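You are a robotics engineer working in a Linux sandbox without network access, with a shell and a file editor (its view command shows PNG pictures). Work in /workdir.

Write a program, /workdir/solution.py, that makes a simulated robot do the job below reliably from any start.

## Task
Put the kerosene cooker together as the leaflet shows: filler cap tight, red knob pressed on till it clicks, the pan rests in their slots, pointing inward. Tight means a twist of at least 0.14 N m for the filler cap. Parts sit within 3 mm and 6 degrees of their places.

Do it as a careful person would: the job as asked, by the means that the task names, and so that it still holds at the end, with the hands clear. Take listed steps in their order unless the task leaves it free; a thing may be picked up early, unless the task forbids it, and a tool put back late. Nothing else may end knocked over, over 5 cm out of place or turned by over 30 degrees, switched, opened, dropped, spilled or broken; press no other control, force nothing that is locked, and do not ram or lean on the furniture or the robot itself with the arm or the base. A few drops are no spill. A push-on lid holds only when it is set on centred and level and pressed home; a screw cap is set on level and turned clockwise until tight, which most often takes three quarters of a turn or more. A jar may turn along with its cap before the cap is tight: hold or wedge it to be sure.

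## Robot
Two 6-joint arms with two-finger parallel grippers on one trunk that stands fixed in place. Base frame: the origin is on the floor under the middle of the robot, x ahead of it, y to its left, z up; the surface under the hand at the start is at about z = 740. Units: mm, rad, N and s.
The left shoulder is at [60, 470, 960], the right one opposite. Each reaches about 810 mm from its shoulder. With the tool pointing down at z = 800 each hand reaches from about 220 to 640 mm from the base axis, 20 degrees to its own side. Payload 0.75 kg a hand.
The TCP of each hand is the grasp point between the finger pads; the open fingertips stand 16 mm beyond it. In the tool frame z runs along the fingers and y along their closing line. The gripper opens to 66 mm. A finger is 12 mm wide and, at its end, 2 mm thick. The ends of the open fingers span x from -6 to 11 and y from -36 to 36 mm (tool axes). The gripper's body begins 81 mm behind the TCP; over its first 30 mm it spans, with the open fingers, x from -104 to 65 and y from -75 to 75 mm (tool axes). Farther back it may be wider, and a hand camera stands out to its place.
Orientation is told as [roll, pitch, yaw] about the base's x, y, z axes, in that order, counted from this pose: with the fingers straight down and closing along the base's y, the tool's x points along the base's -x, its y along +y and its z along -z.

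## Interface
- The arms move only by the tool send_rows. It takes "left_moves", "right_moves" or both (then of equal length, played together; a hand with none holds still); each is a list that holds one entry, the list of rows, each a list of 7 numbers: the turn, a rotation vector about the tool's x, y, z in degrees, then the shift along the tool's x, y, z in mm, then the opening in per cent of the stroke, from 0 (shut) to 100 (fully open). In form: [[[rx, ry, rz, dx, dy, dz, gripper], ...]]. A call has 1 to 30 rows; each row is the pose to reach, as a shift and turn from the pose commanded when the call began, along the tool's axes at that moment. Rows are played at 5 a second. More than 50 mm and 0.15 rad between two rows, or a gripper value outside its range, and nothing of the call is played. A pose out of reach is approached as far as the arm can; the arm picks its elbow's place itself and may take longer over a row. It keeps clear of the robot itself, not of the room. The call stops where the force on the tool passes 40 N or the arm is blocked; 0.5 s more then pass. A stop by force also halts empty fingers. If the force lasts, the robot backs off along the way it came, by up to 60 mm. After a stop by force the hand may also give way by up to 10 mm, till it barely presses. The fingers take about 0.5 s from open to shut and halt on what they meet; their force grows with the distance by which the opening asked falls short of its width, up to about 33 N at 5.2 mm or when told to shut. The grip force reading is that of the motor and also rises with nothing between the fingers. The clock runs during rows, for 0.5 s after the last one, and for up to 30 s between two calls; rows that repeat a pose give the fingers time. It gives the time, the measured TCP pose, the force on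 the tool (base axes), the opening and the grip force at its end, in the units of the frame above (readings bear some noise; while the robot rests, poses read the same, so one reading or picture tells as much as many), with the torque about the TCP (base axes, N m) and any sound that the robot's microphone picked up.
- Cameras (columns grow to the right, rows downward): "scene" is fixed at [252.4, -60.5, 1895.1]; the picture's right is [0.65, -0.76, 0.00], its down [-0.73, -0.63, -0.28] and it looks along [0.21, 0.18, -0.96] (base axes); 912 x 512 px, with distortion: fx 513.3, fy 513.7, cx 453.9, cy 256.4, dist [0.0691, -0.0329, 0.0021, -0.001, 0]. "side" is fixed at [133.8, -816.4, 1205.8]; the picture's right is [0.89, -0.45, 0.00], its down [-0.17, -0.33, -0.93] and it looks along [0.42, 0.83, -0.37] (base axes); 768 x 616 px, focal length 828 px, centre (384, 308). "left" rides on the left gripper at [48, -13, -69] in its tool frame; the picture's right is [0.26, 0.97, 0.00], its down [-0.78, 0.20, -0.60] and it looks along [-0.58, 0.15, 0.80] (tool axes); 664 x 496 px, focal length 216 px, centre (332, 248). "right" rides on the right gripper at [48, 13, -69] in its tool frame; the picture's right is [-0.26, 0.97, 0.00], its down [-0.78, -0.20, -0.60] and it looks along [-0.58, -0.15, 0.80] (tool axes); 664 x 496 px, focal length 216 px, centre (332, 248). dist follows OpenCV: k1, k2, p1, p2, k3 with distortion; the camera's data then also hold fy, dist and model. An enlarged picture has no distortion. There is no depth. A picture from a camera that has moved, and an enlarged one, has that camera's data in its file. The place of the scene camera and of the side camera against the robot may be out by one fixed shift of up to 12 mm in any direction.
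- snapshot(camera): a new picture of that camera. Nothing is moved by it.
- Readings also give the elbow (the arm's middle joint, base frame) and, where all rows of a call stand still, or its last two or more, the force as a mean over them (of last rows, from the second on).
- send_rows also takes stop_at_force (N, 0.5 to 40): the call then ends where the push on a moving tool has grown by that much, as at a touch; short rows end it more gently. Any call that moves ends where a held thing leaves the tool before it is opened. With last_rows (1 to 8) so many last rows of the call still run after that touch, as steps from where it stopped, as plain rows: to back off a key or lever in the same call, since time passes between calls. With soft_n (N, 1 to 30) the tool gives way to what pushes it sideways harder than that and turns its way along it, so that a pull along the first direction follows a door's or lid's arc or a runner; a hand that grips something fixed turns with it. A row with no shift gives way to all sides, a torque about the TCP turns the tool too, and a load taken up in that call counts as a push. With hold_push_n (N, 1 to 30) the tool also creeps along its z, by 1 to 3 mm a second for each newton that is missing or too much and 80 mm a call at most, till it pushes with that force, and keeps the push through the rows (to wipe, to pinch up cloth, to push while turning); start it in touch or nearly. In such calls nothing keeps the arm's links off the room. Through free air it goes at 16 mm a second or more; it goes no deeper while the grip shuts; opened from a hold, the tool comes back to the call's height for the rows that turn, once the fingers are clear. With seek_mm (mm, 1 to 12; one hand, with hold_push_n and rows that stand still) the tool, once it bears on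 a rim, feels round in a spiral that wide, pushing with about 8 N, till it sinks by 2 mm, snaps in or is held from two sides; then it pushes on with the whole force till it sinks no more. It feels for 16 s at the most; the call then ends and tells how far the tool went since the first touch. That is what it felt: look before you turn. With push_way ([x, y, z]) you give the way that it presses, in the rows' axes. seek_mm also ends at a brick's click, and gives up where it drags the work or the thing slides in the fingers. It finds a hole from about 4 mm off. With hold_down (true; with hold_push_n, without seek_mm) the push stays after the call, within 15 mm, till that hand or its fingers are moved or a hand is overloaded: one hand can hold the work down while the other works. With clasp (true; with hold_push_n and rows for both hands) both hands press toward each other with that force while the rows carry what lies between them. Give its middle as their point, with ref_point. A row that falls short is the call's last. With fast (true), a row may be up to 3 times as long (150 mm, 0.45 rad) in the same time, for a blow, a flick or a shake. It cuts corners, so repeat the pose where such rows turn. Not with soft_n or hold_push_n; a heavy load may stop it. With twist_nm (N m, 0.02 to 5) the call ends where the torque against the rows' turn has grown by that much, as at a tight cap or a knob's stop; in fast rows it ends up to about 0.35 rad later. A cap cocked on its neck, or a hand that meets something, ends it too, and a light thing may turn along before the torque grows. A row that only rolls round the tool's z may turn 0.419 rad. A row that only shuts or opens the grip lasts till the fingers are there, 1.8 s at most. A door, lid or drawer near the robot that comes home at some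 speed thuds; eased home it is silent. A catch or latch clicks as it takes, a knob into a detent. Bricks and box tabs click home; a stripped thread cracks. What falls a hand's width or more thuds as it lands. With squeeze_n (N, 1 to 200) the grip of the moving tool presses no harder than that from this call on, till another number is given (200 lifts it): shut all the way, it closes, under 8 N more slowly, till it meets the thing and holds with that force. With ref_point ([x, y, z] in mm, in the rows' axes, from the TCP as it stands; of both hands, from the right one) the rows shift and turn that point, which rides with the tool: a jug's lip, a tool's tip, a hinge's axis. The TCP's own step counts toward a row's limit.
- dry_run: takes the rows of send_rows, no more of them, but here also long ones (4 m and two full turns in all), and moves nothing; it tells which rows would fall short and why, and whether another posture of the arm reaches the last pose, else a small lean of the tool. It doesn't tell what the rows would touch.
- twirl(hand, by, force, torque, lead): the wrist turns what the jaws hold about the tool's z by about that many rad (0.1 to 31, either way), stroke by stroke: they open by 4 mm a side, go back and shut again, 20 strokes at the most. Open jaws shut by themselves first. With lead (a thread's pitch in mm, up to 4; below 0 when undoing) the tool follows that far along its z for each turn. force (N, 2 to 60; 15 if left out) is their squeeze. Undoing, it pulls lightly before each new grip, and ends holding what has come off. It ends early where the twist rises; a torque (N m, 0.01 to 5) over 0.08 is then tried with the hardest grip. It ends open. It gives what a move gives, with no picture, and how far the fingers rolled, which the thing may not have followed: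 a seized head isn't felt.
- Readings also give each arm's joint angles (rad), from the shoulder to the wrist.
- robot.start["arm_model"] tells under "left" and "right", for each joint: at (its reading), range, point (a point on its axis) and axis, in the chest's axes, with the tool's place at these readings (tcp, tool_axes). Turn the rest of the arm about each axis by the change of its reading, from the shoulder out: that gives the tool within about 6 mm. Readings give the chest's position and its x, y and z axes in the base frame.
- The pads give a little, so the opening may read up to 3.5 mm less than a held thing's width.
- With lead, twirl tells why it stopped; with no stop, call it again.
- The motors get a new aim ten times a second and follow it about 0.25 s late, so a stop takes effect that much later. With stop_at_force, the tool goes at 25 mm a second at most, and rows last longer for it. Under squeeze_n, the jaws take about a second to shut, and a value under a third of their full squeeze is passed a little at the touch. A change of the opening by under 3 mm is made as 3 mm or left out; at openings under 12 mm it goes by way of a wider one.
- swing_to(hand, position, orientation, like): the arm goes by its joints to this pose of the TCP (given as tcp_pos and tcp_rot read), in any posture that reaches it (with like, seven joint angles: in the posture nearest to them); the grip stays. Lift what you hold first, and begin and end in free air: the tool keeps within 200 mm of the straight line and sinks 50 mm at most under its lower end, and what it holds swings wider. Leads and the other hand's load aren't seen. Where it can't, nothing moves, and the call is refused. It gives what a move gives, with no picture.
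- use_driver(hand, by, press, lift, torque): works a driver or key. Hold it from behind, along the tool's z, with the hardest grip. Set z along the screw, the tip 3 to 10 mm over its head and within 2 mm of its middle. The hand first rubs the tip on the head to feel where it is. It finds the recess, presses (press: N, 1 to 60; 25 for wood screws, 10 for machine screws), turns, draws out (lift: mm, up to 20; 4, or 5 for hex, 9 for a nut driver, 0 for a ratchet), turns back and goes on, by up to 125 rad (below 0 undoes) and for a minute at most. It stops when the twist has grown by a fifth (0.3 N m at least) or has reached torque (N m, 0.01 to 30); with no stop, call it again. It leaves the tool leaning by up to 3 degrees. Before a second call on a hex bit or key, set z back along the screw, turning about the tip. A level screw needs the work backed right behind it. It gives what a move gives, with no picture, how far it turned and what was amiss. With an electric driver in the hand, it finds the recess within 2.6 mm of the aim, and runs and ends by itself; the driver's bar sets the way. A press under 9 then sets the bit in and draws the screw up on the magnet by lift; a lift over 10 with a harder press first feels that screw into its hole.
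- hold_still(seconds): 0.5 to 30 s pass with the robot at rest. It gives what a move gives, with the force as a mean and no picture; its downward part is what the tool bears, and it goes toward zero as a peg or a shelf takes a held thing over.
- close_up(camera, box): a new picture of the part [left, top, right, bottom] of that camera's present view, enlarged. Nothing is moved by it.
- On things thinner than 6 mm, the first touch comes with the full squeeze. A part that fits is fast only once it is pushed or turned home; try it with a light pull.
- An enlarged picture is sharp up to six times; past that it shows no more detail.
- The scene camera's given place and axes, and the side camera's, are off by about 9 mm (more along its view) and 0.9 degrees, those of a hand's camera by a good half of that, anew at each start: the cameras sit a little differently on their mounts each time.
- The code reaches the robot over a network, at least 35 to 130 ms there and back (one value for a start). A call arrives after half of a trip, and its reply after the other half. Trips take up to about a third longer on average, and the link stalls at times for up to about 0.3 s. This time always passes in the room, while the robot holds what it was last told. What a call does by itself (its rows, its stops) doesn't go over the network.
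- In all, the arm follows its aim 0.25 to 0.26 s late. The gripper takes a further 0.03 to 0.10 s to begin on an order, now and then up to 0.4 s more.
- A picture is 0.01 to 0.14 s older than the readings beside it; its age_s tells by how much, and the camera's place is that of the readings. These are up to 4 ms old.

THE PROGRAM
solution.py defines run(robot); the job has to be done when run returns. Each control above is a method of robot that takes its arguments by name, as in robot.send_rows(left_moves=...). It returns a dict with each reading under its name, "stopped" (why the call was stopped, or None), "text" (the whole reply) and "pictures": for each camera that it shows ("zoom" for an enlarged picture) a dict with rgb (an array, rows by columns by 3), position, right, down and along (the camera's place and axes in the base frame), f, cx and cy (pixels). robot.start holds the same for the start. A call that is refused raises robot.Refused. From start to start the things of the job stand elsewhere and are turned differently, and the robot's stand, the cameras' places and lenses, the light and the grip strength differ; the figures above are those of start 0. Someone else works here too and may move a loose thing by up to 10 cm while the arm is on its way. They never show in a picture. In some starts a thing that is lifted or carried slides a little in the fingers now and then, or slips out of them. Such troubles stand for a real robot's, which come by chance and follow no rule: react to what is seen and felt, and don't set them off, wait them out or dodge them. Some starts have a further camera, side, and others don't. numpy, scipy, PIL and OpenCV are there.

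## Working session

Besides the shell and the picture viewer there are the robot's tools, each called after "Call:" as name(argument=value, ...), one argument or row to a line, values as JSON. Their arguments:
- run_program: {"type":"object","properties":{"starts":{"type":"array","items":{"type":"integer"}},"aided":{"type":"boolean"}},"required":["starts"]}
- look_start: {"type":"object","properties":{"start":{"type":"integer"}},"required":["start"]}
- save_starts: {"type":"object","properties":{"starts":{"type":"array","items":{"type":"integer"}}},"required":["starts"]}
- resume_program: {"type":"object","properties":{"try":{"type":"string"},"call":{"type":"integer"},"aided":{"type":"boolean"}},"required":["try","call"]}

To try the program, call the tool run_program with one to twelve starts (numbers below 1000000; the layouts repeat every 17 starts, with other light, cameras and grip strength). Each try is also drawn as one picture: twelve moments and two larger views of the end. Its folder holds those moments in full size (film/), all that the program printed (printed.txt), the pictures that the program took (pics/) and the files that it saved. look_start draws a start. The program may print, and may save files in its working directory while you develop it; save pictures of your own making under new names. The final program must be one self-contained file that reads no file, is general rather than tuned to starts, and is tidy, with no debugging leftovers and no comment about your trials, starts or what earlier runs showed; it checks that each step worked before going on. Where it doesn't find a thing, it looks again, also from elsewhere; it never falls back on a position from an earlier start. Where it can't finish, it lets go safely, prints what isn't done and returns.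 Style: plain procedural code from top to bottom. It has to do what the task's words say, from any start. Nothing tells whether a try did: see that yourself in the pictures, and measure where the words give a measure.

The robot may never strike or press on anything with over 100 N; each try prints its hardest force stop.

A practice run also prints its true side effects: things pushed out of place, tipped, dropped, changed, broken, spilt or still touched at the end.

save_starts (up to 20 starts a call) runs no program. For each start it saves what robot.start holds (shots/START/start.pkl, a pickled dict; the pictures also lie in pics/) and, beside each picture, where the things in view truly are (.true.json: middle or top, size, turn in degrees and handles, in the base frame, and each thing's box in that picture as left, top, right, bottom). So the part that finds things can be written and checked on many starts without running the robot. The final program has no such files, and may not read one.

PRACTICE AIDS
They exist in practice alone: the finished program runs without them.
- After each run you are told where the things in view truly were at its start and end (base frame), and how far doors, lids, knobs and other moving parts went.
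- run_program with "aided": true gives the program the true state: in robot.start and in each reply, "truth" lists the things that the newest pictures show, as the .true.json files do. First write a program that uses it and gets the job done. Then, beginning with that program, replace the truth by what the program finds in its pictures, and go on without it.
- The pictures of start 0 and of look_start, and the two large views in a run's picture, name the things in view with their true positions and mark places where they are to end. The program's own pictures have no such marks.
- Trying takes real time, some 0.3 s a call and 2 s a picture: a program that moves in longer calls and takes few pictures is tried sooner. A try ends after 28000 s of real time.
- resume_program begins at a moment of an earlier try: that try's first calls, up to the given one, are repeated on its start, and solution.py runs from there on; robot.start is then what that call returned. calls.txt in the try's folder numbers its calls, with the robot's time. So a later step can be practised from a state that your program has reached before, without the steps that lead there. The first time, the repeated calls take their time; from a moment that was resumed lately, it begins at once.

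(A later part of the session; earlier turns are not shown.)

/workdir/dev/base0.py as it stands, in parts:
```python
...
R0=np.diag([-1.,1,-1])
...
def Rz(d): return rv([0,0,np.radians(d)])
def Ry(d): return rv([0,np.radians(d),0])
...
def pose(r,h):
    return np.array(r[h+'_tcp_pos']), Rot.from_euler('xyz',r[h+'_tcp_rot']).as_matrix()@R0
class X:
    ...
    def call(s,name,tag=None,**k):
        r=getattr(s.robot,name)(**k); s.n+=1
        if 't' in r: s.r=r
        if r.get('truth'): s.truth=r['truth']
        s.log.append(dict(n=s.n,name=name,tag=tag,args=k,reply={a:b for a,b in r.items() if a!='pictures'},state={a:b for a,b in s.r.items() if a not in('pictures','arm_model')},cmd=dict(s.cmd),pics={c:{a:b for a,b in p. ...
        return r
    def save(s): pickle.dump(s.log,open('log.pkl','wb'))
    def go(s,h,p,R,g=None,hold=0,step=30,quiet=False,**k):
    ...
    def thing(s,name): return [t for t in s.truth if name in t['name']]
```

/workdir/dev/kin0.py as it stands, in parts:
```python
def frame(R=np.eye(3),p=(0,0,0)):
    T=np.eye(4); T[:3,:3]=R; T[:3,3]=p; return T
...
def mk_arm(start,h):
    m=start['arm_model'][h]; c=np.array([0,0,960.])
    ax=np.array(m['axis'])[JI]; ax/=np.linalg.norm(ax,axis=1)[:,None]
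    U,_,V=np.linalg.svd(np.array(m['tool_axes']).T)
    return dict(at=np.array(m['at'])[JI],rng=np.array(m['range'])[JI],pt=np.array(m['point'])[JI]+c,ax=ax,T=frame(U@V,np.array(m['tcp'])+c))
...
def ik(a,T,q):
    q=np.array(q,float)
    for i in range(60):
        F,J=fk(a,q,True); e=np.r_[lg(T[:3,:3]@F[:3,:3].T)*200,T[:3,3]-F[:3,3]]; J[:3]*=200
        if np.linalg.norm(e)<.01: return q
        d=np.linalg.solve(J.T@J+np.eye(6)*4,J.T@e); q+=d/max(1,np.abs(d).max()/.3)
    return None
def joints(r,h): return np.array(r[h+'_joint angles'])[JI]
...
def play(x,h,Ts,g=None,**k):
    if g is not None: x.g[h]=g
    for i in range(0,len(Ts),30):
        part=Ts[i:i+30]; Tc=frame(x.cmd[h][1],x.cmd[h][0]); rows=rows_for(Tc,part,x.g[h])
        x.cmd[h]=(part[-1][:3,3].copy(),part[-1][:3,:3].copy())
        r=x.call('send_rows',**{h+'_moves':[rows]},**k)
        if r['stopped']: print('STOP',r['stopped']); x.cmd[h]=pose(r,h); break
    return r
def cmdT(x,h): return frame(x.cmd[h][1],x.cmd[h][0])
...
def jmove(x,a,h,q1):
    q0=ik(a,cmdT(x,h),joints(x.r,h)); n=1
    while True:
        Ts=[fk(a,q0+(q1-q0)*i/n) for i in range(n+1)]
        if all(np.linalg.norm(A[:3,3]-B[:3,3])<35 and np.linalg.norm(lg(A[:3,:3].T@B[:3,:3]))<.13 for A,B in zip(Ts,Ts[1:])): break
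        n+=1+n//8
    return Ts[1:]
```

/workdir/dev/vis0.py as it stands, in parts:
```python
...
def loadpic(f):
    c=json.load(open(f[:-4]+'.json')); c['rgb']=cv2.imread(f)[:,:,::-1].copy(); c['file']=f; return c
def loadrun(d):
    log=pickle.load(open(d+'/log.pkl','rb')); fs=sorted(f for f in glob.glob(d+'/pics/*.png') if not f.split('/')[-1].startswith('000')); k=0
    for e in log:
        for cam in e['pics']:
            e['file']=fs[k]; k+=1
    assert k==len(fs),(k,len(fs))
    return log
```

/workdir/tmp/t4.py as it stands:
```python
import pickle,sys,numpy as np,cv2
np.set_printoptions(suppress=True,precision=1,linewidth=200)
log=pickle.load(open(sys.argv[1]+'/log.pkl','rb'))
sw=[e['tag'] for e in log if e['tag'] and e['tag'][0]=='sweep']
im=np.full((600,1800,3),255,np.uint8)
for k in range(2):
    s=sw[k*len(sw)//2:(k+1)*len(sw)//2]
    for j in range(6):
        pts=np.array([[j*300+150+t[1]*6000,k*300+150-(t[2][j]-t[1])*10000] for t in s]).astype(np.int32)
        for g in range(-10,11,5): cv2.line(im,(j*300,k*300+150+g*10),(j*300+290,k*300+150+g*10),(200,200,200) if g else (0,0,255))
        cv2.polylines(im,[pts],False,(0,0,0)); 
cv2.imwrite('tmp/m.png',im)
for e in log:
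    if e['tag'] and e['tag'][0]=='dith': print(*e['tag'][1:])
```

```bash
cd /workdir; python3 tmp/t4.py runs/007_start2
```

```text
12 1 0.02 [-0.5  7.7  0.3  2.   6.7 -1.5] [-1.8 -0.7 -3. ]
12 1 -0.02 [ 0.1 -2.2  3.2  4.6  2.6 -0.1] [-1.7  0.1  0. ]
12 1 0.02 [2.2 7.6 0.5 0.  7.6 2.2] [-2.3 -0.2 -3. ]
12 1 -0.02 [-0.5  2.  -0.6  6.1 -6.3 -1.4] [ 0.8  1.4 -0.6]
12 2 0.02 [-0.6  8.3 -2.8  2.   2.6 -1.6] [-0.1  0.1 -2.4]
12 2 -0.02 [ 1.1  2.4 -3.   5.1  2.9 -1.4] [-0.3  1.3 -0.1]
12 2 0.02 [ 0.2  2.2 -1.3  4.1  1.8 -1.7] [-0.4  0.7 -0.5]
12 2 -0.02 [-2.   1.7  2.   3.1 -2.9  0.5] [-0.1 -0.3 -1.2]
6 2 0.02 [ 0.1  5.3  4.2  1.   3.5 -0.4] [-2.3 -0.9 -3.1]
6 2 -0.02 [ 2.1 -0.1  0.2  1.5  2.6  1.4] [-1.   0.7  0. ]
6 2 0.02 [ 0.7  8.2  3.8  5.1  1.4 -1.8] [-2.4  0.1 -4.1]
6 2 -0.02 [ 0.1  2.  -0.6  7.1 -2.3 -5.3] [-0.1  1.4 -0.6]
6 3 0.02 [ 1.1  8.7  3.   4.6 -3.7 -3.1] [-1.3  0.7 -4.1]
6 3 -0.02 [-0.2  4.3  2.9  4.6 -5.8 -5.4] [-0.4  0.6 -2.4]
6 3 0.02 [ 2.1  6.1  4.6  3.6 -4.4 -1.6] [-1.6  0.8 -3.5]
6 3 -0.02 [ 0.4 -0.1  0.2  2.  -3.2  3.4] [0.3 0.7 0. ]
12 1 0.02 [  1.2  19.8 -10.1   3.8  14.1   3.8] [-2.2  0.5 -7.9]
12 1 -0.02 [ -0.1   7.1 -11.2   4.8   9.5  -0.5] [-0.2  0.9 -0.6]
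12 1 0.02 [ 5.4 20.1 -2.1  5.   8.4  2.8] [ -4.    2.5 -10.5]
12 1 -0.02 [ 0.8 14.1 -2.4  3.8  9.8  3.4] [-2.6  0.1 -7.1]
12 2 0.02 [ 2.8 15.1  5.8  2.5 -6.6  0.5] [ -1.8   1.4 -10.1]
12 2 -0.02 [ 1.3  6.5 -4.   3.9  5.6  4. ] [-1.2  1.1 -2.4]
12 2 0.02 [  0.6  15.8 -11.3   4.3   9.    4.2] [-0.7  1.  -5.4]
12 2 -0.02 [ 1.3  7.4 -7.4  4.9  3.2  3.9] [-0.2  1.8 -1.9]
6 2 0.02 [  3.2  25.6 -17.    2.   11.6   1.9] [-1.   1.9 -9.1]
6 2 -0.02 [ 0.5 10.3 -9.7  4.9  4.9  0.1] [ 0.   1.4 -2.8]
6 2 0.02 [-1.8 21.  -4.5  2.8  5.4 -0.1] [ -1.1  -1.  -10.3]
6 2 -0.02 [-0.5  9.2 -9.   4.9  5.3  1.1] [ 0.1  0.8 -2.4]
6 3 0.02 [-1.9 24.6 -9.3  4.3  0.4  2.6] [  0.5   0.  -10.9]
6 3 -0.02 [ 3.8 12.5 -3.4  2.5  3.   3.6] [-1.7  2.1 -5.9]
6 3 0.02 [ 3.2 18.8 -6.5  2.6 -0.2  4.9] [-0.7  2.2 -8.5]
6 3 -0.02 [ -0.7  14.8 -12.1   6.2   5.4   1.8] [ 0.3  1.1 -4.6]
```

View /workdir/tmp/m.png

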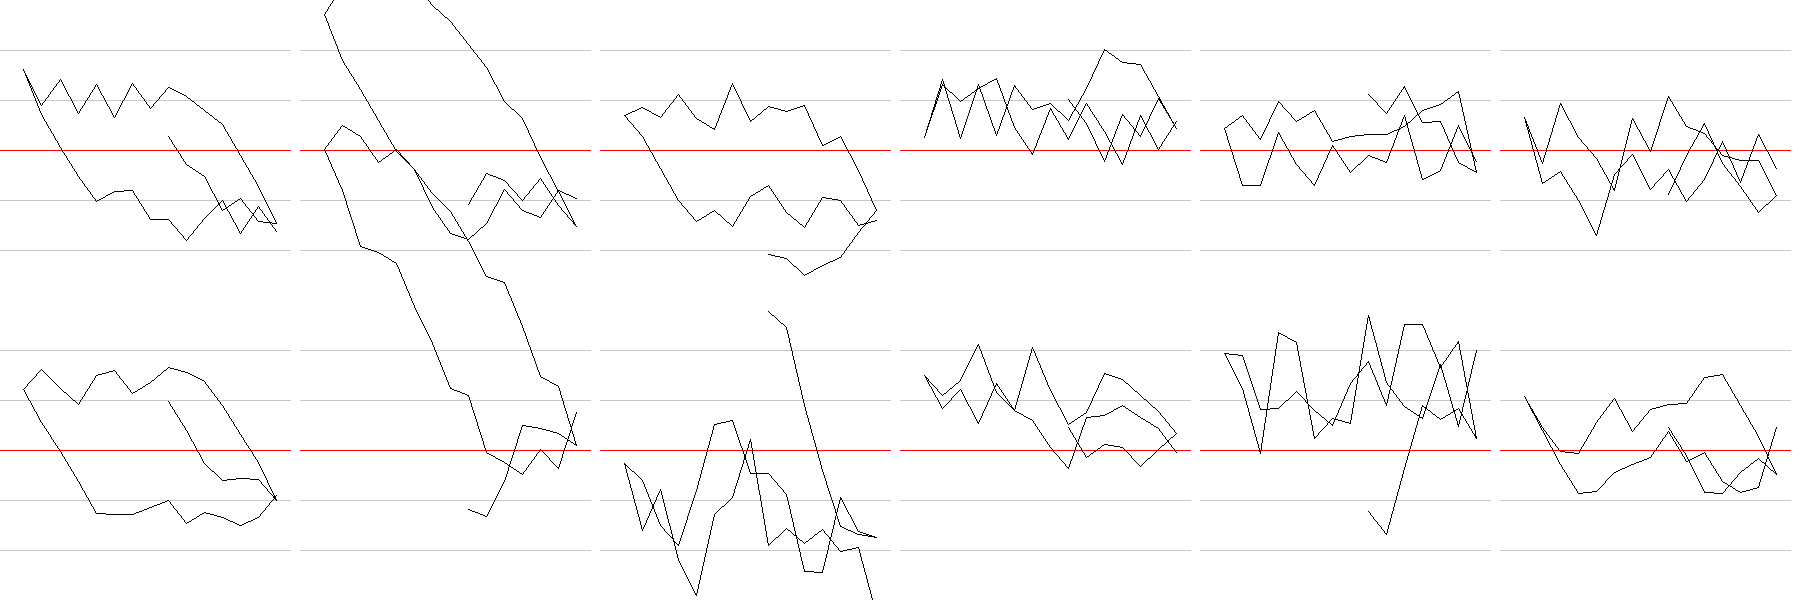

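```bash
cd /workdir; cat > tmp/t5.py <<'EOF'
import pickle,sys,numpy as np,cv2
np.set_printoptions(suppress=True,precision=1,linewidth=200)
log=pickle.load(open(sys.argv[1]+'/log.pkl','rb'))
sw=[e for e in log if e['tag'] and e['tag'][0]=='sweep']
Q=np.array([e['reply']['right_joint angles'] for e in sw])[:,[0,1,3,4,5,6]]
S=np.array([e['tag'][1] for e in sw])
n=len(S)//2
for k in range(2):
    sl=slice(k*n,k*n+n)
    print('s ',' '.join('%3d'%round(v*1000) for v in S[sl]))
    for j in range(6): print('q%d'%j,' '.join('%3d'%round(v*1000) for v in Q[sl,j]-Q[k*n,j]))
EOF
python3 tmp/t5.py runs/007_start2
```

```text
s    3   6   9  12  15  18  21  18  15  12   9   6   3   0  -3  -6  -9 -12 -15 -18 -21 -18 -15 -12  -9  -6  -3   0   3   6   9  12  15  18  21
q0   0   0   1   1   7   7   8  10  10  10   8   7   5   0   0  -7  -7 -12 -12 -18 -18 -18 -18 -18 -18 -14 -11 -11  -7  -7  -2   3   3   8   8
q1   0   3   7   8  14  14  15  15  15  15  15  15  15  14  12  12   8   5   1  -2  -6  -7  -7  -7  -7  -7  -7  -7  -4   0   5   7   8  15  17
q2   0   5   7   9  14  19  23  24  24  23  23  19  16  12  12   5   4   2  -3  -3  -9  -9  -9  -9  -7  -2  -2   5   9   9  10  17  19  19  23
q3   0   2   2   9   9  16  16  16  16  14  12   5   0   0  -5  -5 -12 -12 -19 -19 -24 -19 -17 -14  -9 -10 -10  -4  -4   3   3   3  10  10  17
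q4   0   0   5   5   7   7   9  14  10   5   2  -2  -5  -9 -12 -12 -16 -16 -25 -25 -30 -30 -28 -19 -19 -19 -12 -12  -7  -5   2   0   3  10  10
q5   0   5  10  10  12  12  17  17  13  12  10   8   8   0   0 -11 -11 -11 -11 -20 -20 -20 -16 -16 -16  -9  -4  -4   1   1   6  12  12  19  17
s    3   6   9  12  15  18  21  18  15  12   9   6   3   0  -3  -6  -9 -12 -15 -18 -21 -18 -15 -12  -9  -6  -3   0   3   6   9  12  15  18  21
q0   0   0   0   1   3   7   8   8   8   8   7   5   3  -2  -6  -7 -11 -16 -18 -18 -23 -23 -23 -23 -23 -21 -18 -14 -11  -9  -6  -2   0   3   8
q1   0   4   9  18  20  23  25  28  28  28  28  28  28  27  27  25  25  20  20  18  13  13  11  11  11  11  11  11  11  11  11  14  20  20  27
q2   0  -4  -6 -11 -11 -11  -6  -9 -13 -20 -20 -20 -20 -21 -21 -23 -34 -41 -41 -41 -41 -46 -44 -42 -39 -30 -27 -21 -25 -25 -20 -16 -16 -13 -13
q3   0   0   4   7   7  12  18  18  16  14  12   5   2   2   2  -7  -7  -7 -12 -17 -17 -17 -14 -14  -7  -7  -5  -5  -3   5   7  11  12  16  16
q4   0   3  12  21  21  26  26  33  29  28  24  16  17  10   5   2   3  -5  -9  -5  -7  -7  -7   5   3  -2   5   9  19  19  19  19  28  24  33
q5   0   0   0   4   7  12  14  14  14  14  11   5   0   0  -7  -7 -12 -17 -21 -21 -21 -21 -21 -21 -19 -16  -9  -7  -2   0   4   4   5  11  17
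```

```bash
cd /workdir; cat dev/base0.py dev/kin0.py > solution.py; cat >> solution.py <<'EOF'
def tool(h,P,tilt,yaw):
    sh=np.array([60,470 if h=='left' else -470]); d=np.array(P[:2])-sh; az=np.degrees(np.arctan2(d[1],d[0]))
    return frame(Rz(az)@Ry(-tilt)@Rz(yaw)@R0,P)
def run(robot):
    x=X(robot); A={h:mk_arm(robot.start,h) for h in('left','right')}; rng=np.random.default_rng(1)
    tk=x.thing('tank')[0]; yaw=tk['yaw']; c=np.array(tk['centre']); c[2]=740; c-=Rz(yaw)@[14.5,0,0]
    def goto(h,T):
        q=ik(A[h],T,joints(x.r,h))
        if q is None or (q<A[h]['rng'][:,0]+.05).any() or (q>A[h]['rng'][:,1]-.05).any() or q[2]<.35: return False
        Ts=jmove(x,A[h],h,q)
        if min(t[2,3] for t in Ts)<965: return False
        play(x,h,Ts); return True
    for h,sg in (('right',-1),('left',1)):
        o='left' if h=='right' else 'right'
        goto(o,tool(o,[330,-sg*640,1020],0,0))
        n=0
        while n<22:
            P=[rng.uniform(330,600),sg*rng.uniform(-50,330),rng.uniform(975,1030)]
            T=tool(h,P,rng.choice([0,0,20,40]),rng.uniform(-110,110))
            if not goto(h,T): continue
            n+=1; x.call('snapshot',camera=h,tag=('big',h))
            if n%6==0:
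                for d in ([0,8,0],[0,8,0],[0,-8,0],[0,-8,0],[0,-8,0],[8,0,0],[8,0,0],[-8,0,0],[-8,0,0],[0,0,-8],[0,0,8]):
                    T=frame(T[:3,:3],T[:3,3]+d); play(x,h,[T]); x.call('snapshot',camera=h,tag=('small',h))
        goto(h,tool(h,[480,sg*380,980],0,0))
        for g in (100,60,30,0):
            play(x,h,[cmdT(x,h)]*4,g=g); x.call('snapshot',camera=h,tag=('finger',h)); x.call('close_up',camera=h,box=[200,140,464,337],tag=('finger',h))
        play(x,h,[cmdT(x,h)]*2,g=100)
    x.save()
    goto('left',tool('left',[330,640,1020],0,0))
    h='right'; P=c+Rz(yaw+330)@[95,0,0]
    R=Rz(yaw+330+180)@Ry(-25)@R0
    x.go(h,P+[0,0,250],R); x.go(h,P+[0,0,135],R,step=15); x.go(h,P+[0,0,135],R,g=0,hold=4)
    for i in range(1,5): x.go(h,P+[-30*i,25*i,135],R,step=4)
    x.go(h,P+[-120,100,135],R,g=100,hold=4); x.go(h,P+[-120,100,260],R)
    x.save()
EOF
```

```text
(no output)
```

Call:
run_program(
  starts=[10],
  aided=true,
)

```text
start 10: the program ran to its end; ended at 234 s after 260 calls; force stops 0; side effects: none; picture: runs/008_start10/film.png
truly, at the start (base frame, mm): kerosene cooker tank middle [549.0, -51.0, 829.0], turned 6.0 degrees; narrow flame sleeve middle [363.0, -176.0, 777.0], turned -68.0 degrees; flame spreader middle [320.0, -256.0, 752.0], turned 38.0 degrees; wide flame sleeve middle [671.0, -297.0, 775.0], turned 20.0 degrees; heat drum middle [548.0, -284.0, 780.0], turned 59.0 degrees; cooker top ring middle [586.0, 287.0, 749.0], turned -86.0 degrees; pan rest middle [386.0, 299.0, 757.0], turned -55.0 degrees; pan rest middle [306.0, 179.0, 757.0], turned -129.0 degrees; pan rest middle [364.0, 369.0, 757.0], turned 155.0 degrees; filler cap middle [448.0, -298.0, 749.0], turned 8.0 degrees; wick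 lever knob middle [346.0, -394.0, 751.0], turned 7.0 degrees
truly, at the end (base frame, mm): kerosene cooker tank middle [549.0, -51.0, 829.0], turned 6.0 degrees; narrow flame sleeve middle [363.0, -176.0, 777.0], turned -68.0 degrees; flame spreader middle [320.0, -256.0, 752.0], turned 38.0 degrees; wide flame sleeve middle [671.0, -297.0, 775.0], turned 20.0 degrees; heat drum middle [548.0, -284.0, 780.0], turned 59.0 degrees; cooker top ring middle [586.0, 287.0, 749.0], turned -86.0 degrees; pan rest middle [386.0, 299.0, 757.0], turned -55.0 degrees; pan rest middle [306.0, 179.0, 757.0], turned -129.0 degrees; pan rest middle [364.0, 369.0, 757.0], turned 155.0 degrees; filler cap middle [448.0, -298.0, 749.0], turned 8.0 degrees; wick lever knob middle [346.0, -394.0, 751.0], turned 7.0 degrees
252 right t 215.8 at [ 525.4 -287.6  998.2] err [ -95.97 -196.44    8.2 ] [ 11.83 -10.12  60.55] F [-27.9, -8.1, -17.1] [1.43, -3.89, -0.32] w 65.9 0.0 None
253 right t 217.9 at [ 516.7 -263.2  891.6] err [-104.67 -172.04   16.6 ] [12.44 -6.95 60.47] F [1.3, -0.4, 3.1] [0.0, 0.11, 0.1] w 65.9 0.1 None
254 right t 219.9 at [ 516.3 -263.   890.6] err [-105.07 -171.84   15.6 ] [12.31 -6.85 60.51] F [2.1, -0.4, 3.5] [0.05, 0.13, 0.13] w 0.0 17.4 None
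255 right t 222.5 at [ 477.8 -277.6  877.2] err [-113.57 -211.44    2.2 ] [12.4  -5.34 59.97] F [14.1, 4.8, -0.7] [-0.15, 0.06, -0.08] w 0.0 17.8 None
256 right t 225.1 at [ 441.9 -291.4  876.3] err [-119.47 -250.24    1.3 ] [12.43 -5.6  59.76] F [11.7, 5.0, -2.8] [-0.17, 0.04, -0.05] w 0.0 17.7 None
257 right t 227.6 at [ 407.  -305.   875.2] err [-124.37 -288.84    0.2 ] [12.35 -5.72 59.92] F [9.7, 3.5, -1.6] [-0.12, 0.04, -0.06] w 0.0 17.3 None
258 right t 230.2 at [ 369.8 -318.1  873.4] err [-131.57 -326.94   -1.6 ] [12.38 -5.9  59.94] F [9.0, 3.3, -2.4] [-0.09, 0.05, -0.08] w 0.0 17.5 None
259 right t 232.2 at [ 369.5 -318.2  873.4] err [-131.87 -327.04   -1.6 ] [12.51 -5.86 60.12] F [7.6, 3.4, -2.0] [-0.1, 0.05, -0.06] w 65.9 0.0 None
260 right t 233.8 at [ 368.6 -345.   990.9] err [-132.77 -353.84   -9.1 ] [12.75 -5.49 60.32] F [0.7, 0.8, -3.6] [0.06, -0.05, -0.12] w 65.9 0.0 None
```

```bash
cd /workdir; python3 - <<'EOF'
import pickle
log=pickle.load(open('runs/008_start10/log.pkl','rb'))
e=log[251]; print({k:v for k,v in e['reply'].items() if not k.startswith('left') and k not in('text','truth')})
print(set(k for e in log for k in e['reply']))
print([t for e in log for t in e['reply'].get('truth',[]) if 'leaf' in t['name']][:1])
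EOF
cat dev/base0.py dev/kin0.py > solution.py; cat >> solution.py <<'EOF'
def run(robot):
    x=X(robot)
    tk=x.thing('tank')[0]; yaw=tk['yaw']; c=np.array(tk['centre']); c[2]=740; c-=Rz(yaw)@[14.5,0,0]
    x.go('left',[330,640,1020],R0,quiet=True)
    h='right'; P=c+Rz(yaw+210)@[95,0,0]
    R=Rz(yaw+210+180)@Ry(-15)@R0
    x.go(h,P+[0,0,250],R,quiet=True); x.go(h,P+[0,0,125],R,step=15,quiet=True); x.go(h,P+[0,0,125],R,g=0,hold=4)
    for i in range(1,5): x.go(h,P+[-35*i,20*i,125],R,step=4)
    r=x.go(h,P+[-140,80,125],R,g=100,hold=4,quiet=True); p=pose(r,h)[0]; x.go(h,p,R,quiet=True); x.go(h,p+[0,0,140],R,quiet=True)
    # what the command is after a force stop
    x.go(h,[520,-480,900],R0,g=0,quiet=True); x.go(h,[520,-480,790],R0,hold=2)
    r=x.go(h,[520,-480,730],R0,step=3,stop_at_force=6); print({k:v for k,v in r.items() if 'left' not in k and k not in('text','truth')})
    for i in range(2):
        r=x.call('send_rows',right_moves=[[[0,0,0,0,0,0,0]]*3]); print(r['right_tcp_pos'],r['right_wrist_force'])
    r=x.call('send_rows',right_moves=[[[0,0,0,0,0,-20,0]]*3]); print(r['right_tcp_pos'],r['right_wrist_force'])
    r=x.call('send_rows',right_moves=[[[0,0,0,0,0,0,0]]*15],hold_push_n=10); print({k:v for k,v in r.items() if 'left' not in k and k not in('text','truth')})
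    r=x.call('send_rows',right_moves=[[[0,0,0,0,0,0,0]]*3]); print(r['right_tcp_pos'],r['right_wrist_force'])
    r=x.call('send_rows',right_moves=[[[0,0,0,0,0,-40,0]]*3]); print(r['right_tcp_pos'],r['right_wrist_force'])
    x.save()
EOF
```

```text
{'stopped': None, 't': 215.8, 'right_tcp_pos': [525.4, -287.6, 998.2], 'right_tcp_rot': [-0.181, -0.241, -2.437], 'right_wrist_force': [-27.9, -8.1, -17.1], 'right_wrist_torque': [1.43, -3.89, -0.32], 'right_grip_width': 65.9, 'right_finger_force': 0.0, 'right_joint angles': [0.34, 0.866, 0.0, 0.435, 0.099, 2.126, 2.84], 'right_elbow': [312.1, -381.1, 1109.0], 'right hand out of reach, approached as far as the arm can': 'row 17 (row 17: joint 5 at its end (1 is at the shoulder); short by 10.0 mm and 0.035 rad)', "right joints allow a turn about the tool's z of": [0.175, -5.76], 'chest position': [-0.1, 0.1, 960.0], 'chest axes': [[1.0, 0.0, 0.0], [0.0, 1.0, 0.0], [0.0, 0.0, 1.0]]}
{'2.52 times; it has an f, cx and cy of its own', 'stopped', 'left_wrist_torque', 'right_tcp_rot', 'left_wrist_force', "right joints allow a turn about the tool's z of", 'left_tcp_pos', 'taken', 'right_wrist_force', 'chest position', 'right_mean force', 'right_finger_force', 'right hand out of reach, approached as far as the arm can', 'truth', 'left_elbow', 'left_tcp_rot', 't', 'left_grip_width', 'right_tcp_pos', 'right_joint angles', 'right_wrist_torque', "left joints allow a turn about the tool's z of", 'left_joint angles', 'right_elbow', 'left_finger_force', 'left_mean force', 'chest axes', 'right_grip_width', 'text'}
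[{'name': 'cooker leaflet', 'centre': [834.0, 160.0, 873.0], 'size': [420.0, 193.0, 265.0], 'yaw': -92.0, 'tilt': 0, 'foot_top_z': [740.0, 1005.0]}]
```

Call:
run_program(
  starts=[10],
  aided=true,
)

```text
start 10: the program ran to its end; ended at 44 s after 20 calls; force stops 0; side effects: none; picture: runs/009_start10/film.png
truly, at the start (base frame, mm): kerosene cooker tank middle [549.0, -51.0, 829.0], turned 6.0 degrees; narrow flame sleeve middle [363.0, -176.0, 777.0], turned -68.0 degrees; flame spreader middle [320.0, -256.0, 752.0], turned 38.0 degrees; wide flame sleeve middle [671.0, -297.0, 775.0], turned 20.0 degrees; heat drum middle [548.0, -284.0, 780.0], turned 59.0 degrees; cooker top ring middle [586.0, 287.0, 749.0], turned -86.0 degrees; pan rest middle [386.0, 299.0, 757.0], turned -55.0 degrees; pan rest middle [306.0, 179.0, 757.0], turned -129.0 degrees; pan rest middle [364.0, 369.0, 757.0], turned 155.0 degrees; filler cap middle [448.0, -298.0, 749.0], turned 8.0 degrees; wick lever knob middle [346.0, -394.0, 751.0], turned 7.0 degrees
truly, at the end (base frame, mm): kerosene cooker tank middle [611.0, -80.0, 829.0], turned 6.0 degrees; narrow flame sleeve middle [363.0, -176.0, 777.0], turned -68.0 degrees; flame spreader middle [320.0, -256.0, 752.0], turned 38.0 degrees; wide flame sleeve middle [671.0, -297.0, 775.0], turned 20.0 degrees; heat drum middle [548.0, -284.0, 780.0], turned 59.0 degrees; cooker top ring middle [586.0, 287.0, 749.0], turned -86.0 degrees; pan rest middle [386.0, 299.0, 757.0], turned -55.0 degrees; pan rest middle [306.0, 179.0, 757.0], turned -129.0 degrees; pan rest middle [364.0, 369.0, 757.0], turned 155.0 degrees; filler cap middle [448.0, -298.0, 749.0], turned 8.0 degrees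; wick lever knob middle [346.0, -394.0, 751.0], turned 7.0 degrees
err [ 1.48 -0.94 -7.9 ] [-0.67  0.63  0.05] F [7.9, 9.0, -3.1] [-0.04, 0.07, 0.08] w 0.0 15.6 None
7 right t 18.5 at [355.  -49.1 857.7] err [ 2.28 -0.74 -7.3 ] [-0.69  0.48  0.02] F [5.7, 7.9, -3.5] [0.07, 0.07, 0.07] w 0.0 16.0 None
8 right t 21.2 at [320.4 -30.1 857.2] err [ 2.68 -1.74 -7.8 ] [-0.82  0.38 -0.02] F [4.4, 6.6, -2.4] [0.09, 0.03, 0.06] w 0.0 16.0 None
13 right t 31.3 at [ 522.9 -477.3  792.2] err [2.9 2.7 2.2] [ 0.92 -0.12 -0.29] F [1.8, -0.5, 2.6] [-0.02, 0.08, -0.13] w 0.0 16.5 None
14 right t 34.9 at [ 520.7 -476.1  755.6] err [ 0.7  3.9 25.6] [ 0.8  -0.12 -0.17] F [0.9, 0.4, 0.6] [-0.06, -0.03, 0.01] w 0.0 16.6 stopped in row 15 (right hand): the force on the tool changed by as much as was asked; the commanded pose now lies on the row's line, as far along as the tool got
{'stopped': "stopped in row 15 (right hand): the force on the tool changed by as much as was asked; the commanded pose now lies on the row's line, as far along as the tool got", 't': 34.9, 'right_tcp_pos': [520.7, -476.1, 755.6], 'right_tcp_rot': [0.014, -0.002, -0.003], 'right_wrist_force': [0.9, 0.4, 0.6], 'right_wrist_torque': [-0.06, -0.03, 0.01], 'right_grip_width': 0.0, 'right_finger_force': 16.6, 'right_joint angles': [-0.019, 0.686, 0.0, 1.609, 0.019, 0.845, -0.03], 'right_elbow': [296.0, -474.9, 1154.0], "right joints allow a turn about the tool's z of": [2.967, -2.967], 'chest position': [-0.2, 0.2, 960.0], 'chest axes': [[1.0, 0.0, 0.0001], [0.0, 1.0, -0.0001], [-0.0001, 0.0001, 1.0]], 'stopped in row 15 (right hand)': "the force on the tool changed by as much as was asked; the commanded pose now lies on the row's line, as far along as the tool got", 'pictures': {}}
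[520.7, -476.1, 755.6] [1.1, -0.4, 0.0]
[520.7, -476.1, 755.7] [1.8, -0.2, 0.4]
[517.7, -476.1, 767.6] [3.1, -0.3, -5.2]
{'stopped': None, 't': 41.9, 'right_tcp_pos': [522.4, -476.3, 755.0], 'right_tcp_rot': [0.016, -0.009, -0.005], 'right_wrist_force': [-8.2, 0.3, 11.4], 'right_mean force': [-6.63, 0.14, 8.35], 'right_wrist_torque': [-0.07, -0.05, 0.06], 'right_grip_width': 0.0, 'right_finger_force': 16.2, 'right_joint angles': [-0.021, 0.688, 0.0, 1.609, 0.021, 0.838, -0.03], 'right_elbow': [295.9, -475.0, 1154.0], "right joints allow a turn about the tool's z of": [2.967, -2.967], 'chest position': [-0.4, 0.3, 960.0], 'chest axes': [[1.0, 0.0, 0.0003], [0.0, 1.0, -0.0002], [-0.0003, 0.0002, 1.0]], 'pictures': {}}
[522.4, -476.3, 755.0] [-8.7, 0.3, 11.0]
[517.3, -476.0, 778.7] [1.7, 0.2, -6.2]
```

```bash
cd /workdir; cut -c1-700 runs/009_start10/printed.txt | head -8
```

```text
4 right t 10.1 at [ 458.9 -105.7  867.8] err [1.18 2.66 2.8 ] [ 0.47 -0.17  0.17] F [1.5, 0.6, 2.5] [-0.09, 0.04, 0.03] w 0.0 16.2 None
5 right t 12.9 at [423.2 -88.9 857.2] err [ 0.48 -0.54 -7.8 ] [-0.53  0.73  0.21] F [9.4, 9.2, -3.4] [-0.1, 0.11, 0.05] w 0.0 16.4 None
6 right t 15.7 at [389.2 -69.3 857.1] err [ 1.48 -0.94 -7.9 ] [-0.67  0.63  0.05] F [7.9, 9.0, -3.1] [-0.04, 0.07, 0.08] w 0.0 15.6 None
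7 right t 18.5 at [355.  -49.1 857.7] err [ 2.28 -0.74 -7.3 ] [-0.69  0.48  0.02] F [5.7, 7.9, -3.5] [0.07, 0.07, 0.07] w 0.0 16.0 None
8 right t 21.2 at [320.4 -30.1 857.2] err [ 2.68 -1.74 -7.8 ] [-0.82  0.38 -0.02] F [4.4, 6.6, -2.4] [0.09, 0.03, 0.06] w 0.0 16.0 None
13 right t 31.3 at [ 522.9 -477.3  792.2] err [2.9 2.7 2.2] [ 0.92 -0.12 -0.29] F [1.8, -0.5, 2.6] [-0.02, 0.08, -0.13] w 0.0 16.5 None
14 right t 34.9 at [ 520.7 -476.1  755.6] err [ 0.7  3.9 25.6] [ 0.8  -0.12 -0.17] F [0.9, 0.4, 0.6] [-0.06, -0.03, 0.01] w 0.0 16.6 stopped in row 15 (right hand): the force on the tool changed by as much as was asked; the commanded pose now lies on the row's line, as far along as the tool got
{'stopped': "stopped in row 15 (right hand): the force on the tool changed by as much as was asked; the commanded pose now lies on the row's line, as far along as the tool got", 't': 34.9, 'right_tcp_pos': [520.7, -476.1, 755.6], 'right_tcp_rot': [0.014, -0.002, -0.003], 'right_wrist_force': [0.9, 0.4, 0.6], 'right_wrist_torque': [-0.06, -0.03, 0.01], 'right_grip_width': 0.0, 'right_finger_force': 16.6, 'right_joint angles': [-0.019, 0.686, 0.0, 1.609, 0.019, 0.845, -0.03], 'right_elbow': [296.0, -474.9, 1154.0], "right joints allow a turn about the tool's z of": [2.967, -2.967], 'chest position': [-0.2, 0.2, 960.0], 'chest axes': [[1.0, 0.0, 0.0001], [0.0, 1.0, -0.0001], [-0.0001, 0.0001, 1
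```

```bash
cd /workdir; python3 - <<'EOF'
import pickle
log=pickle.load(open('runs/009_start10/log.pkl','rb'))
for e in log[:4]:
    r=e['reply']; print(e['n'],r['t'],r['right_tcp_pos'],r['left_tcp_pos'],r['right_wrist_force'],r['left_wrist_force'],r['right_grip_width'],[ (t['centre'],t['yaw']) for t in r.get('truth',[]) if 'tank' in t['name']])
import cv2,glob,numpy as np
fs=sorted(glob.glob('runs/009_start10/film/*.png'))[:6]; print(fs)
ims=[cv2.imread(f) for f in fs]; print(ims[0].shape)
cv2.imwrite('tmp/m.png',np.vstack([np.hstack([i[20:360,250:750] for i in ims[k:k+3]]) for k in (0,3)]))
EOF
```

```text
1 4.0 [318.1, -153.9, 1064.2] [326.5, 637.1, 1015.2] [-1.6, -1.5, -1.6] [-5.6, -4.1, -3.3] 65.9 [([549.0, -51.0, 829.0], 6.0)]
2 5.8 [454.6, -109.9, 988.9] [326.8, 637.3, 1015.5] [-9.1, -8.0, -1.9] [-5.0, -4.0, -3.4] 65.9 [([549.0, -51.0, 829.0], 7.0)]
3 8.2 [459.0, -106.0, 869.7] [327.0, 637.6, 1015.7] [1.8, -0.4, 3.3] [-4.7, -4.1, -2.4] 65.9 [([611.0, -80.0, 829.0], 6.0)]
4 10.1 [458.9, -105.7, 867.8] [327.2, 637.6, 1015.8] [1.5, 0.6, 2.5] [-3.7, -4.5, -2.1] 0.0 [([611.0, -80.0, 829.0], 6.0)]
['runs/009_start10/film/00_0s.png', 'runs/009_start10/film/01_6s.png', 'runs/009_start10/film/02_6s.png', 'runs/009_start10/film/03_13s.png', 'runs/009_start10/film/04_18s.png', 'runs/009_start10/film/05_24s.png']
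(400, 640, 3)
```

View /workdir/tmp/m.png

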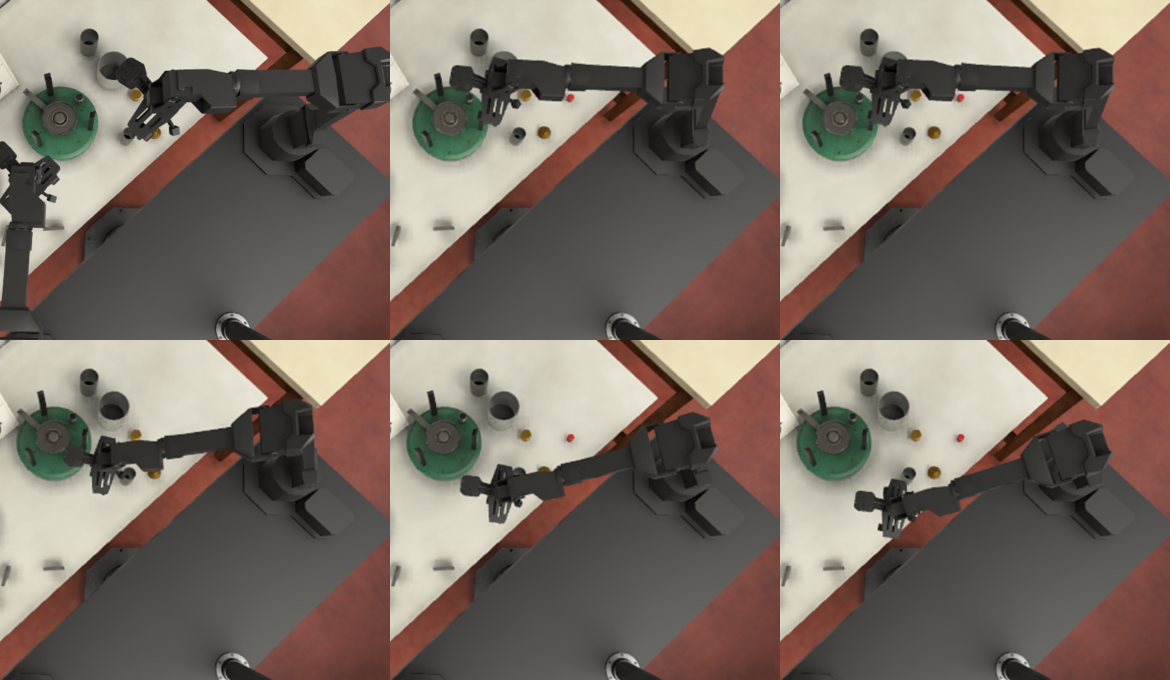

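```bash
cd /workdir
cat dev/base0.py dev/kin0.py > solution.py; cat >> solution.py <<'EOF'
def run(robot):
    x=X(robot)
    x.go('left',[330,640,1020],R0,quiet=True)
    h='right'
    for k in range(2):
        tk=x.thing('tank')[0]; yaw=tk['yaw']; c=np.array(tk['centre']); c[2]=740; c-=Rz(yaw)@[14.5,0,0]
        P=c+Rz(yaw+210)@[95,0,0]; R=Rz(yaw+210+180)@Ry(-25)@R0
        x.go(h,P+[0,0,250],R,quiet=True); x.go(h,P+[0,0,125],R,step=15,quiet=True)
        if k==0: x.go(h,P+[0,0,250],R,quiet=True)
    x.go(h,P+[0,0,125],R,g=0,hold=4)
    for i in range(1,5): x.go(h,P+[-45*i,30*i,125],R,step=4); print(x.thing('tank')[0])
    r=x.go(h,P+[-180,120,125],R,g=100,hold=4,quiet=True); p=pose(r,h)[0]; x.go(h,p,R,quiet=True); x.go(h,p+[0,0,140],R,quiet=True)
    x.save()
EOF
```

```text
(no output)
```

Call:
run_program(
  starts=[10],
  aided=true,
)

```text
start 10: the program ran to its end; ended at 33 s after 14 calls; force stops 0; side effects: none; picture: runs/010_start10/film.png
truly, at the start (base frame, mm): kerosene cooker tank middle [549.0, -51.0, 829.0], turned 6.0 degrees; narrow flame sleeve middle [363.0, -176.0, 777.0], turned -68.0 degrees; flame spreader middle [320.0, -256.0, 752.0], turned 38.0 degrees; wide flame sleeve middle [671.0, -297.0, 775.0], turned 20.0 degrees; heat drum middle [548.0, -284.0, 780.0], turned 59.0 degrees; cooker top ring middle [586.0, 287.0, 749.0], turned -86.0 degrees; pan rest middle [386.0, 299.0, 757.0], turned -55.0 degrees; pan rest middle [306.0, 179.0, 757.0], turned -129.0 degrees; pan rest middle [364.0, 369.0, 757.0], turned 155.0 degrees; filler cap middle [448.0, -298.0, 749.0], turned 8.0 degrees; wick lever knob middle [346.0, -394.0, 751.0], turned 7.0 degrees
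truly, at the end (base frame, mm): kerosene cooker tank middle [488.0, -36.0, 829.0], turned -25.0 degrees; narrow flame sleeve middle [363.0, -176.0, 777.0], turned -68.0 degrees; flame spreader middle [320.0, -256.0, 752.0], turned 38.0 degrees; wide flame sleeve middle [671.0, -297.0, 775.0], turned 20.0 degrees; heat drum middle [548.0, -284.0, 780.0], turned 59.0 degrees; cooker top ring middle [586.0, 287.0, 749.0], turned -86.0 degrees; pan rest middle [386.0, 299.0, 757.0], turned -55.0 degrees; pan rest middle [306.0, 179.0, 757.0], turned -129.0 degrees; pan rest middle [364.0, 369.0, 757.0], turned 155.0 degrees; filler cap middle [448.0, -298.0, 749.0], turned 8.0 degrees; wick lever knob middle [346.0, -394.0, 751.0], turned 7.0 degrees
7 right t 15.1 at [ 457.1 -105.8  869.2] err [-0.62  2.56  4.2 ] [ 0.33 -0.02  0.05] F [0.2, 0.7, 4.6] [-0.05, 0.18, 0.02] w 18.6 21.3 None
8 right t 18.4 at [ 445.6 -103.8  868.6] err [ 32.88 -25.44   3.6 ] [ 0.26 -0.84 -4.15] F [13.2, -0.5, 2.5] [0.27, -0.1, -0.19] w 18.6 22.1 None
{'name': 'kerosene cooker tank', 'centre': [542.0, -55.0, 829.0], 'size': [263.0, 234.0, 177.0], 'yaw': 3.0, 'tilt': 0, 'foot_top_z': [740.0, 917.0]}
9 right t 21.8 at [394.3 -67.9 867.5] err [ 26.58 -19.54   2.5 ] [-0.39 -0.53 -3.12] F [8.8, -1.2, 4.9] [0.09, 0.02, -0.15] w 21.8 21.9 None
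{'name': 'kerosene cooker tank', 'centre': [506.0, -45.0, 829.0], 'size': [263.0, 234.0, 177.0], 'yaw': -13.0, 'tilt': 0, 'foot_top_z': [740.0, 917.0]}
10 right t 24.8 at [333.3 -28.  865.5] err [10.58 -9.64  0.5 ] [-0.32  0.    0.26] F [-0.7, -1.7, 0.2] [0.09, 0.0, 0.1] w 0.0 15.8 stopped in row 11 (right hand): the held thing left the tool; the commanded pose is now the measured one
{'name': 'kerosene cooker tank', 'centre': [488.0, -36.0, 829.0], 'size': [263.0, 234.0, 177.0], 'yaw': -25.0, 'tilt': 0, 'foot_top_z': [740.0, 917.0]}
11 right t 29.0 at [279.4   9.4 866.4] err [ 1.68 -2.24  1.4 ] [-0.46 -0.17  0.05] F [-2.4, -8.4, 0.9] [0.04, 0.0, 0.11] w 0.0 16.0 None
{'name': 'kerosene cooker tank', 'centre': [488.0, -36.0, 829.0], 'size': [263.0, 234.0, 177.0], 'yaw': -25.0, 'tilt': 0, 'foot_top_z': [740.0, 917.0]}
```

```bash
cd /workdir
python3 - <<'EOF'
import sys; sys.path.insert(0,'dev')
from vis0 import *
log=loadrun('runs/008_start10')
es=[e for e in log if e['tag'] and e['tag'][0]=='finger' and e['tag'][1]=='right']
ims=[]
for e in (es[0],es[1],es[4],es[5]):
    c=loadpic(e['file']); im=np.clip((c['rgb'][:,:,::-1]/255.)**.5*255,0,255).astype(np.uint8)
    for x in range(0,664,50): cv2.putText(im,str(x),(x,10),0,.3,(0,0,255)); cv2.line(im,(x,0),(x,5),(0,0,255))
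    for y in range(0,496,50): cv2.putText(im,str(y),(0,y),0,.3,(0,0,255)); cv2.line(im,(0,y),(5,y),(0,0,255))
    ims.append(im); print(e['state']['right_grip_width'],c['f'],c['cx'],c['cy'])
cv2.imwrite('tmp/m.png',np.vstack([np.hstack(ims[:2]),np.hstack(ims[2:])]))
EOF
```

```text
65.9 216.5 332.0 248.0
65.9 544.6 332.0 271.9
20.0 216.5 332.0 248.0
20.0 544.6 332.0 271.9
```

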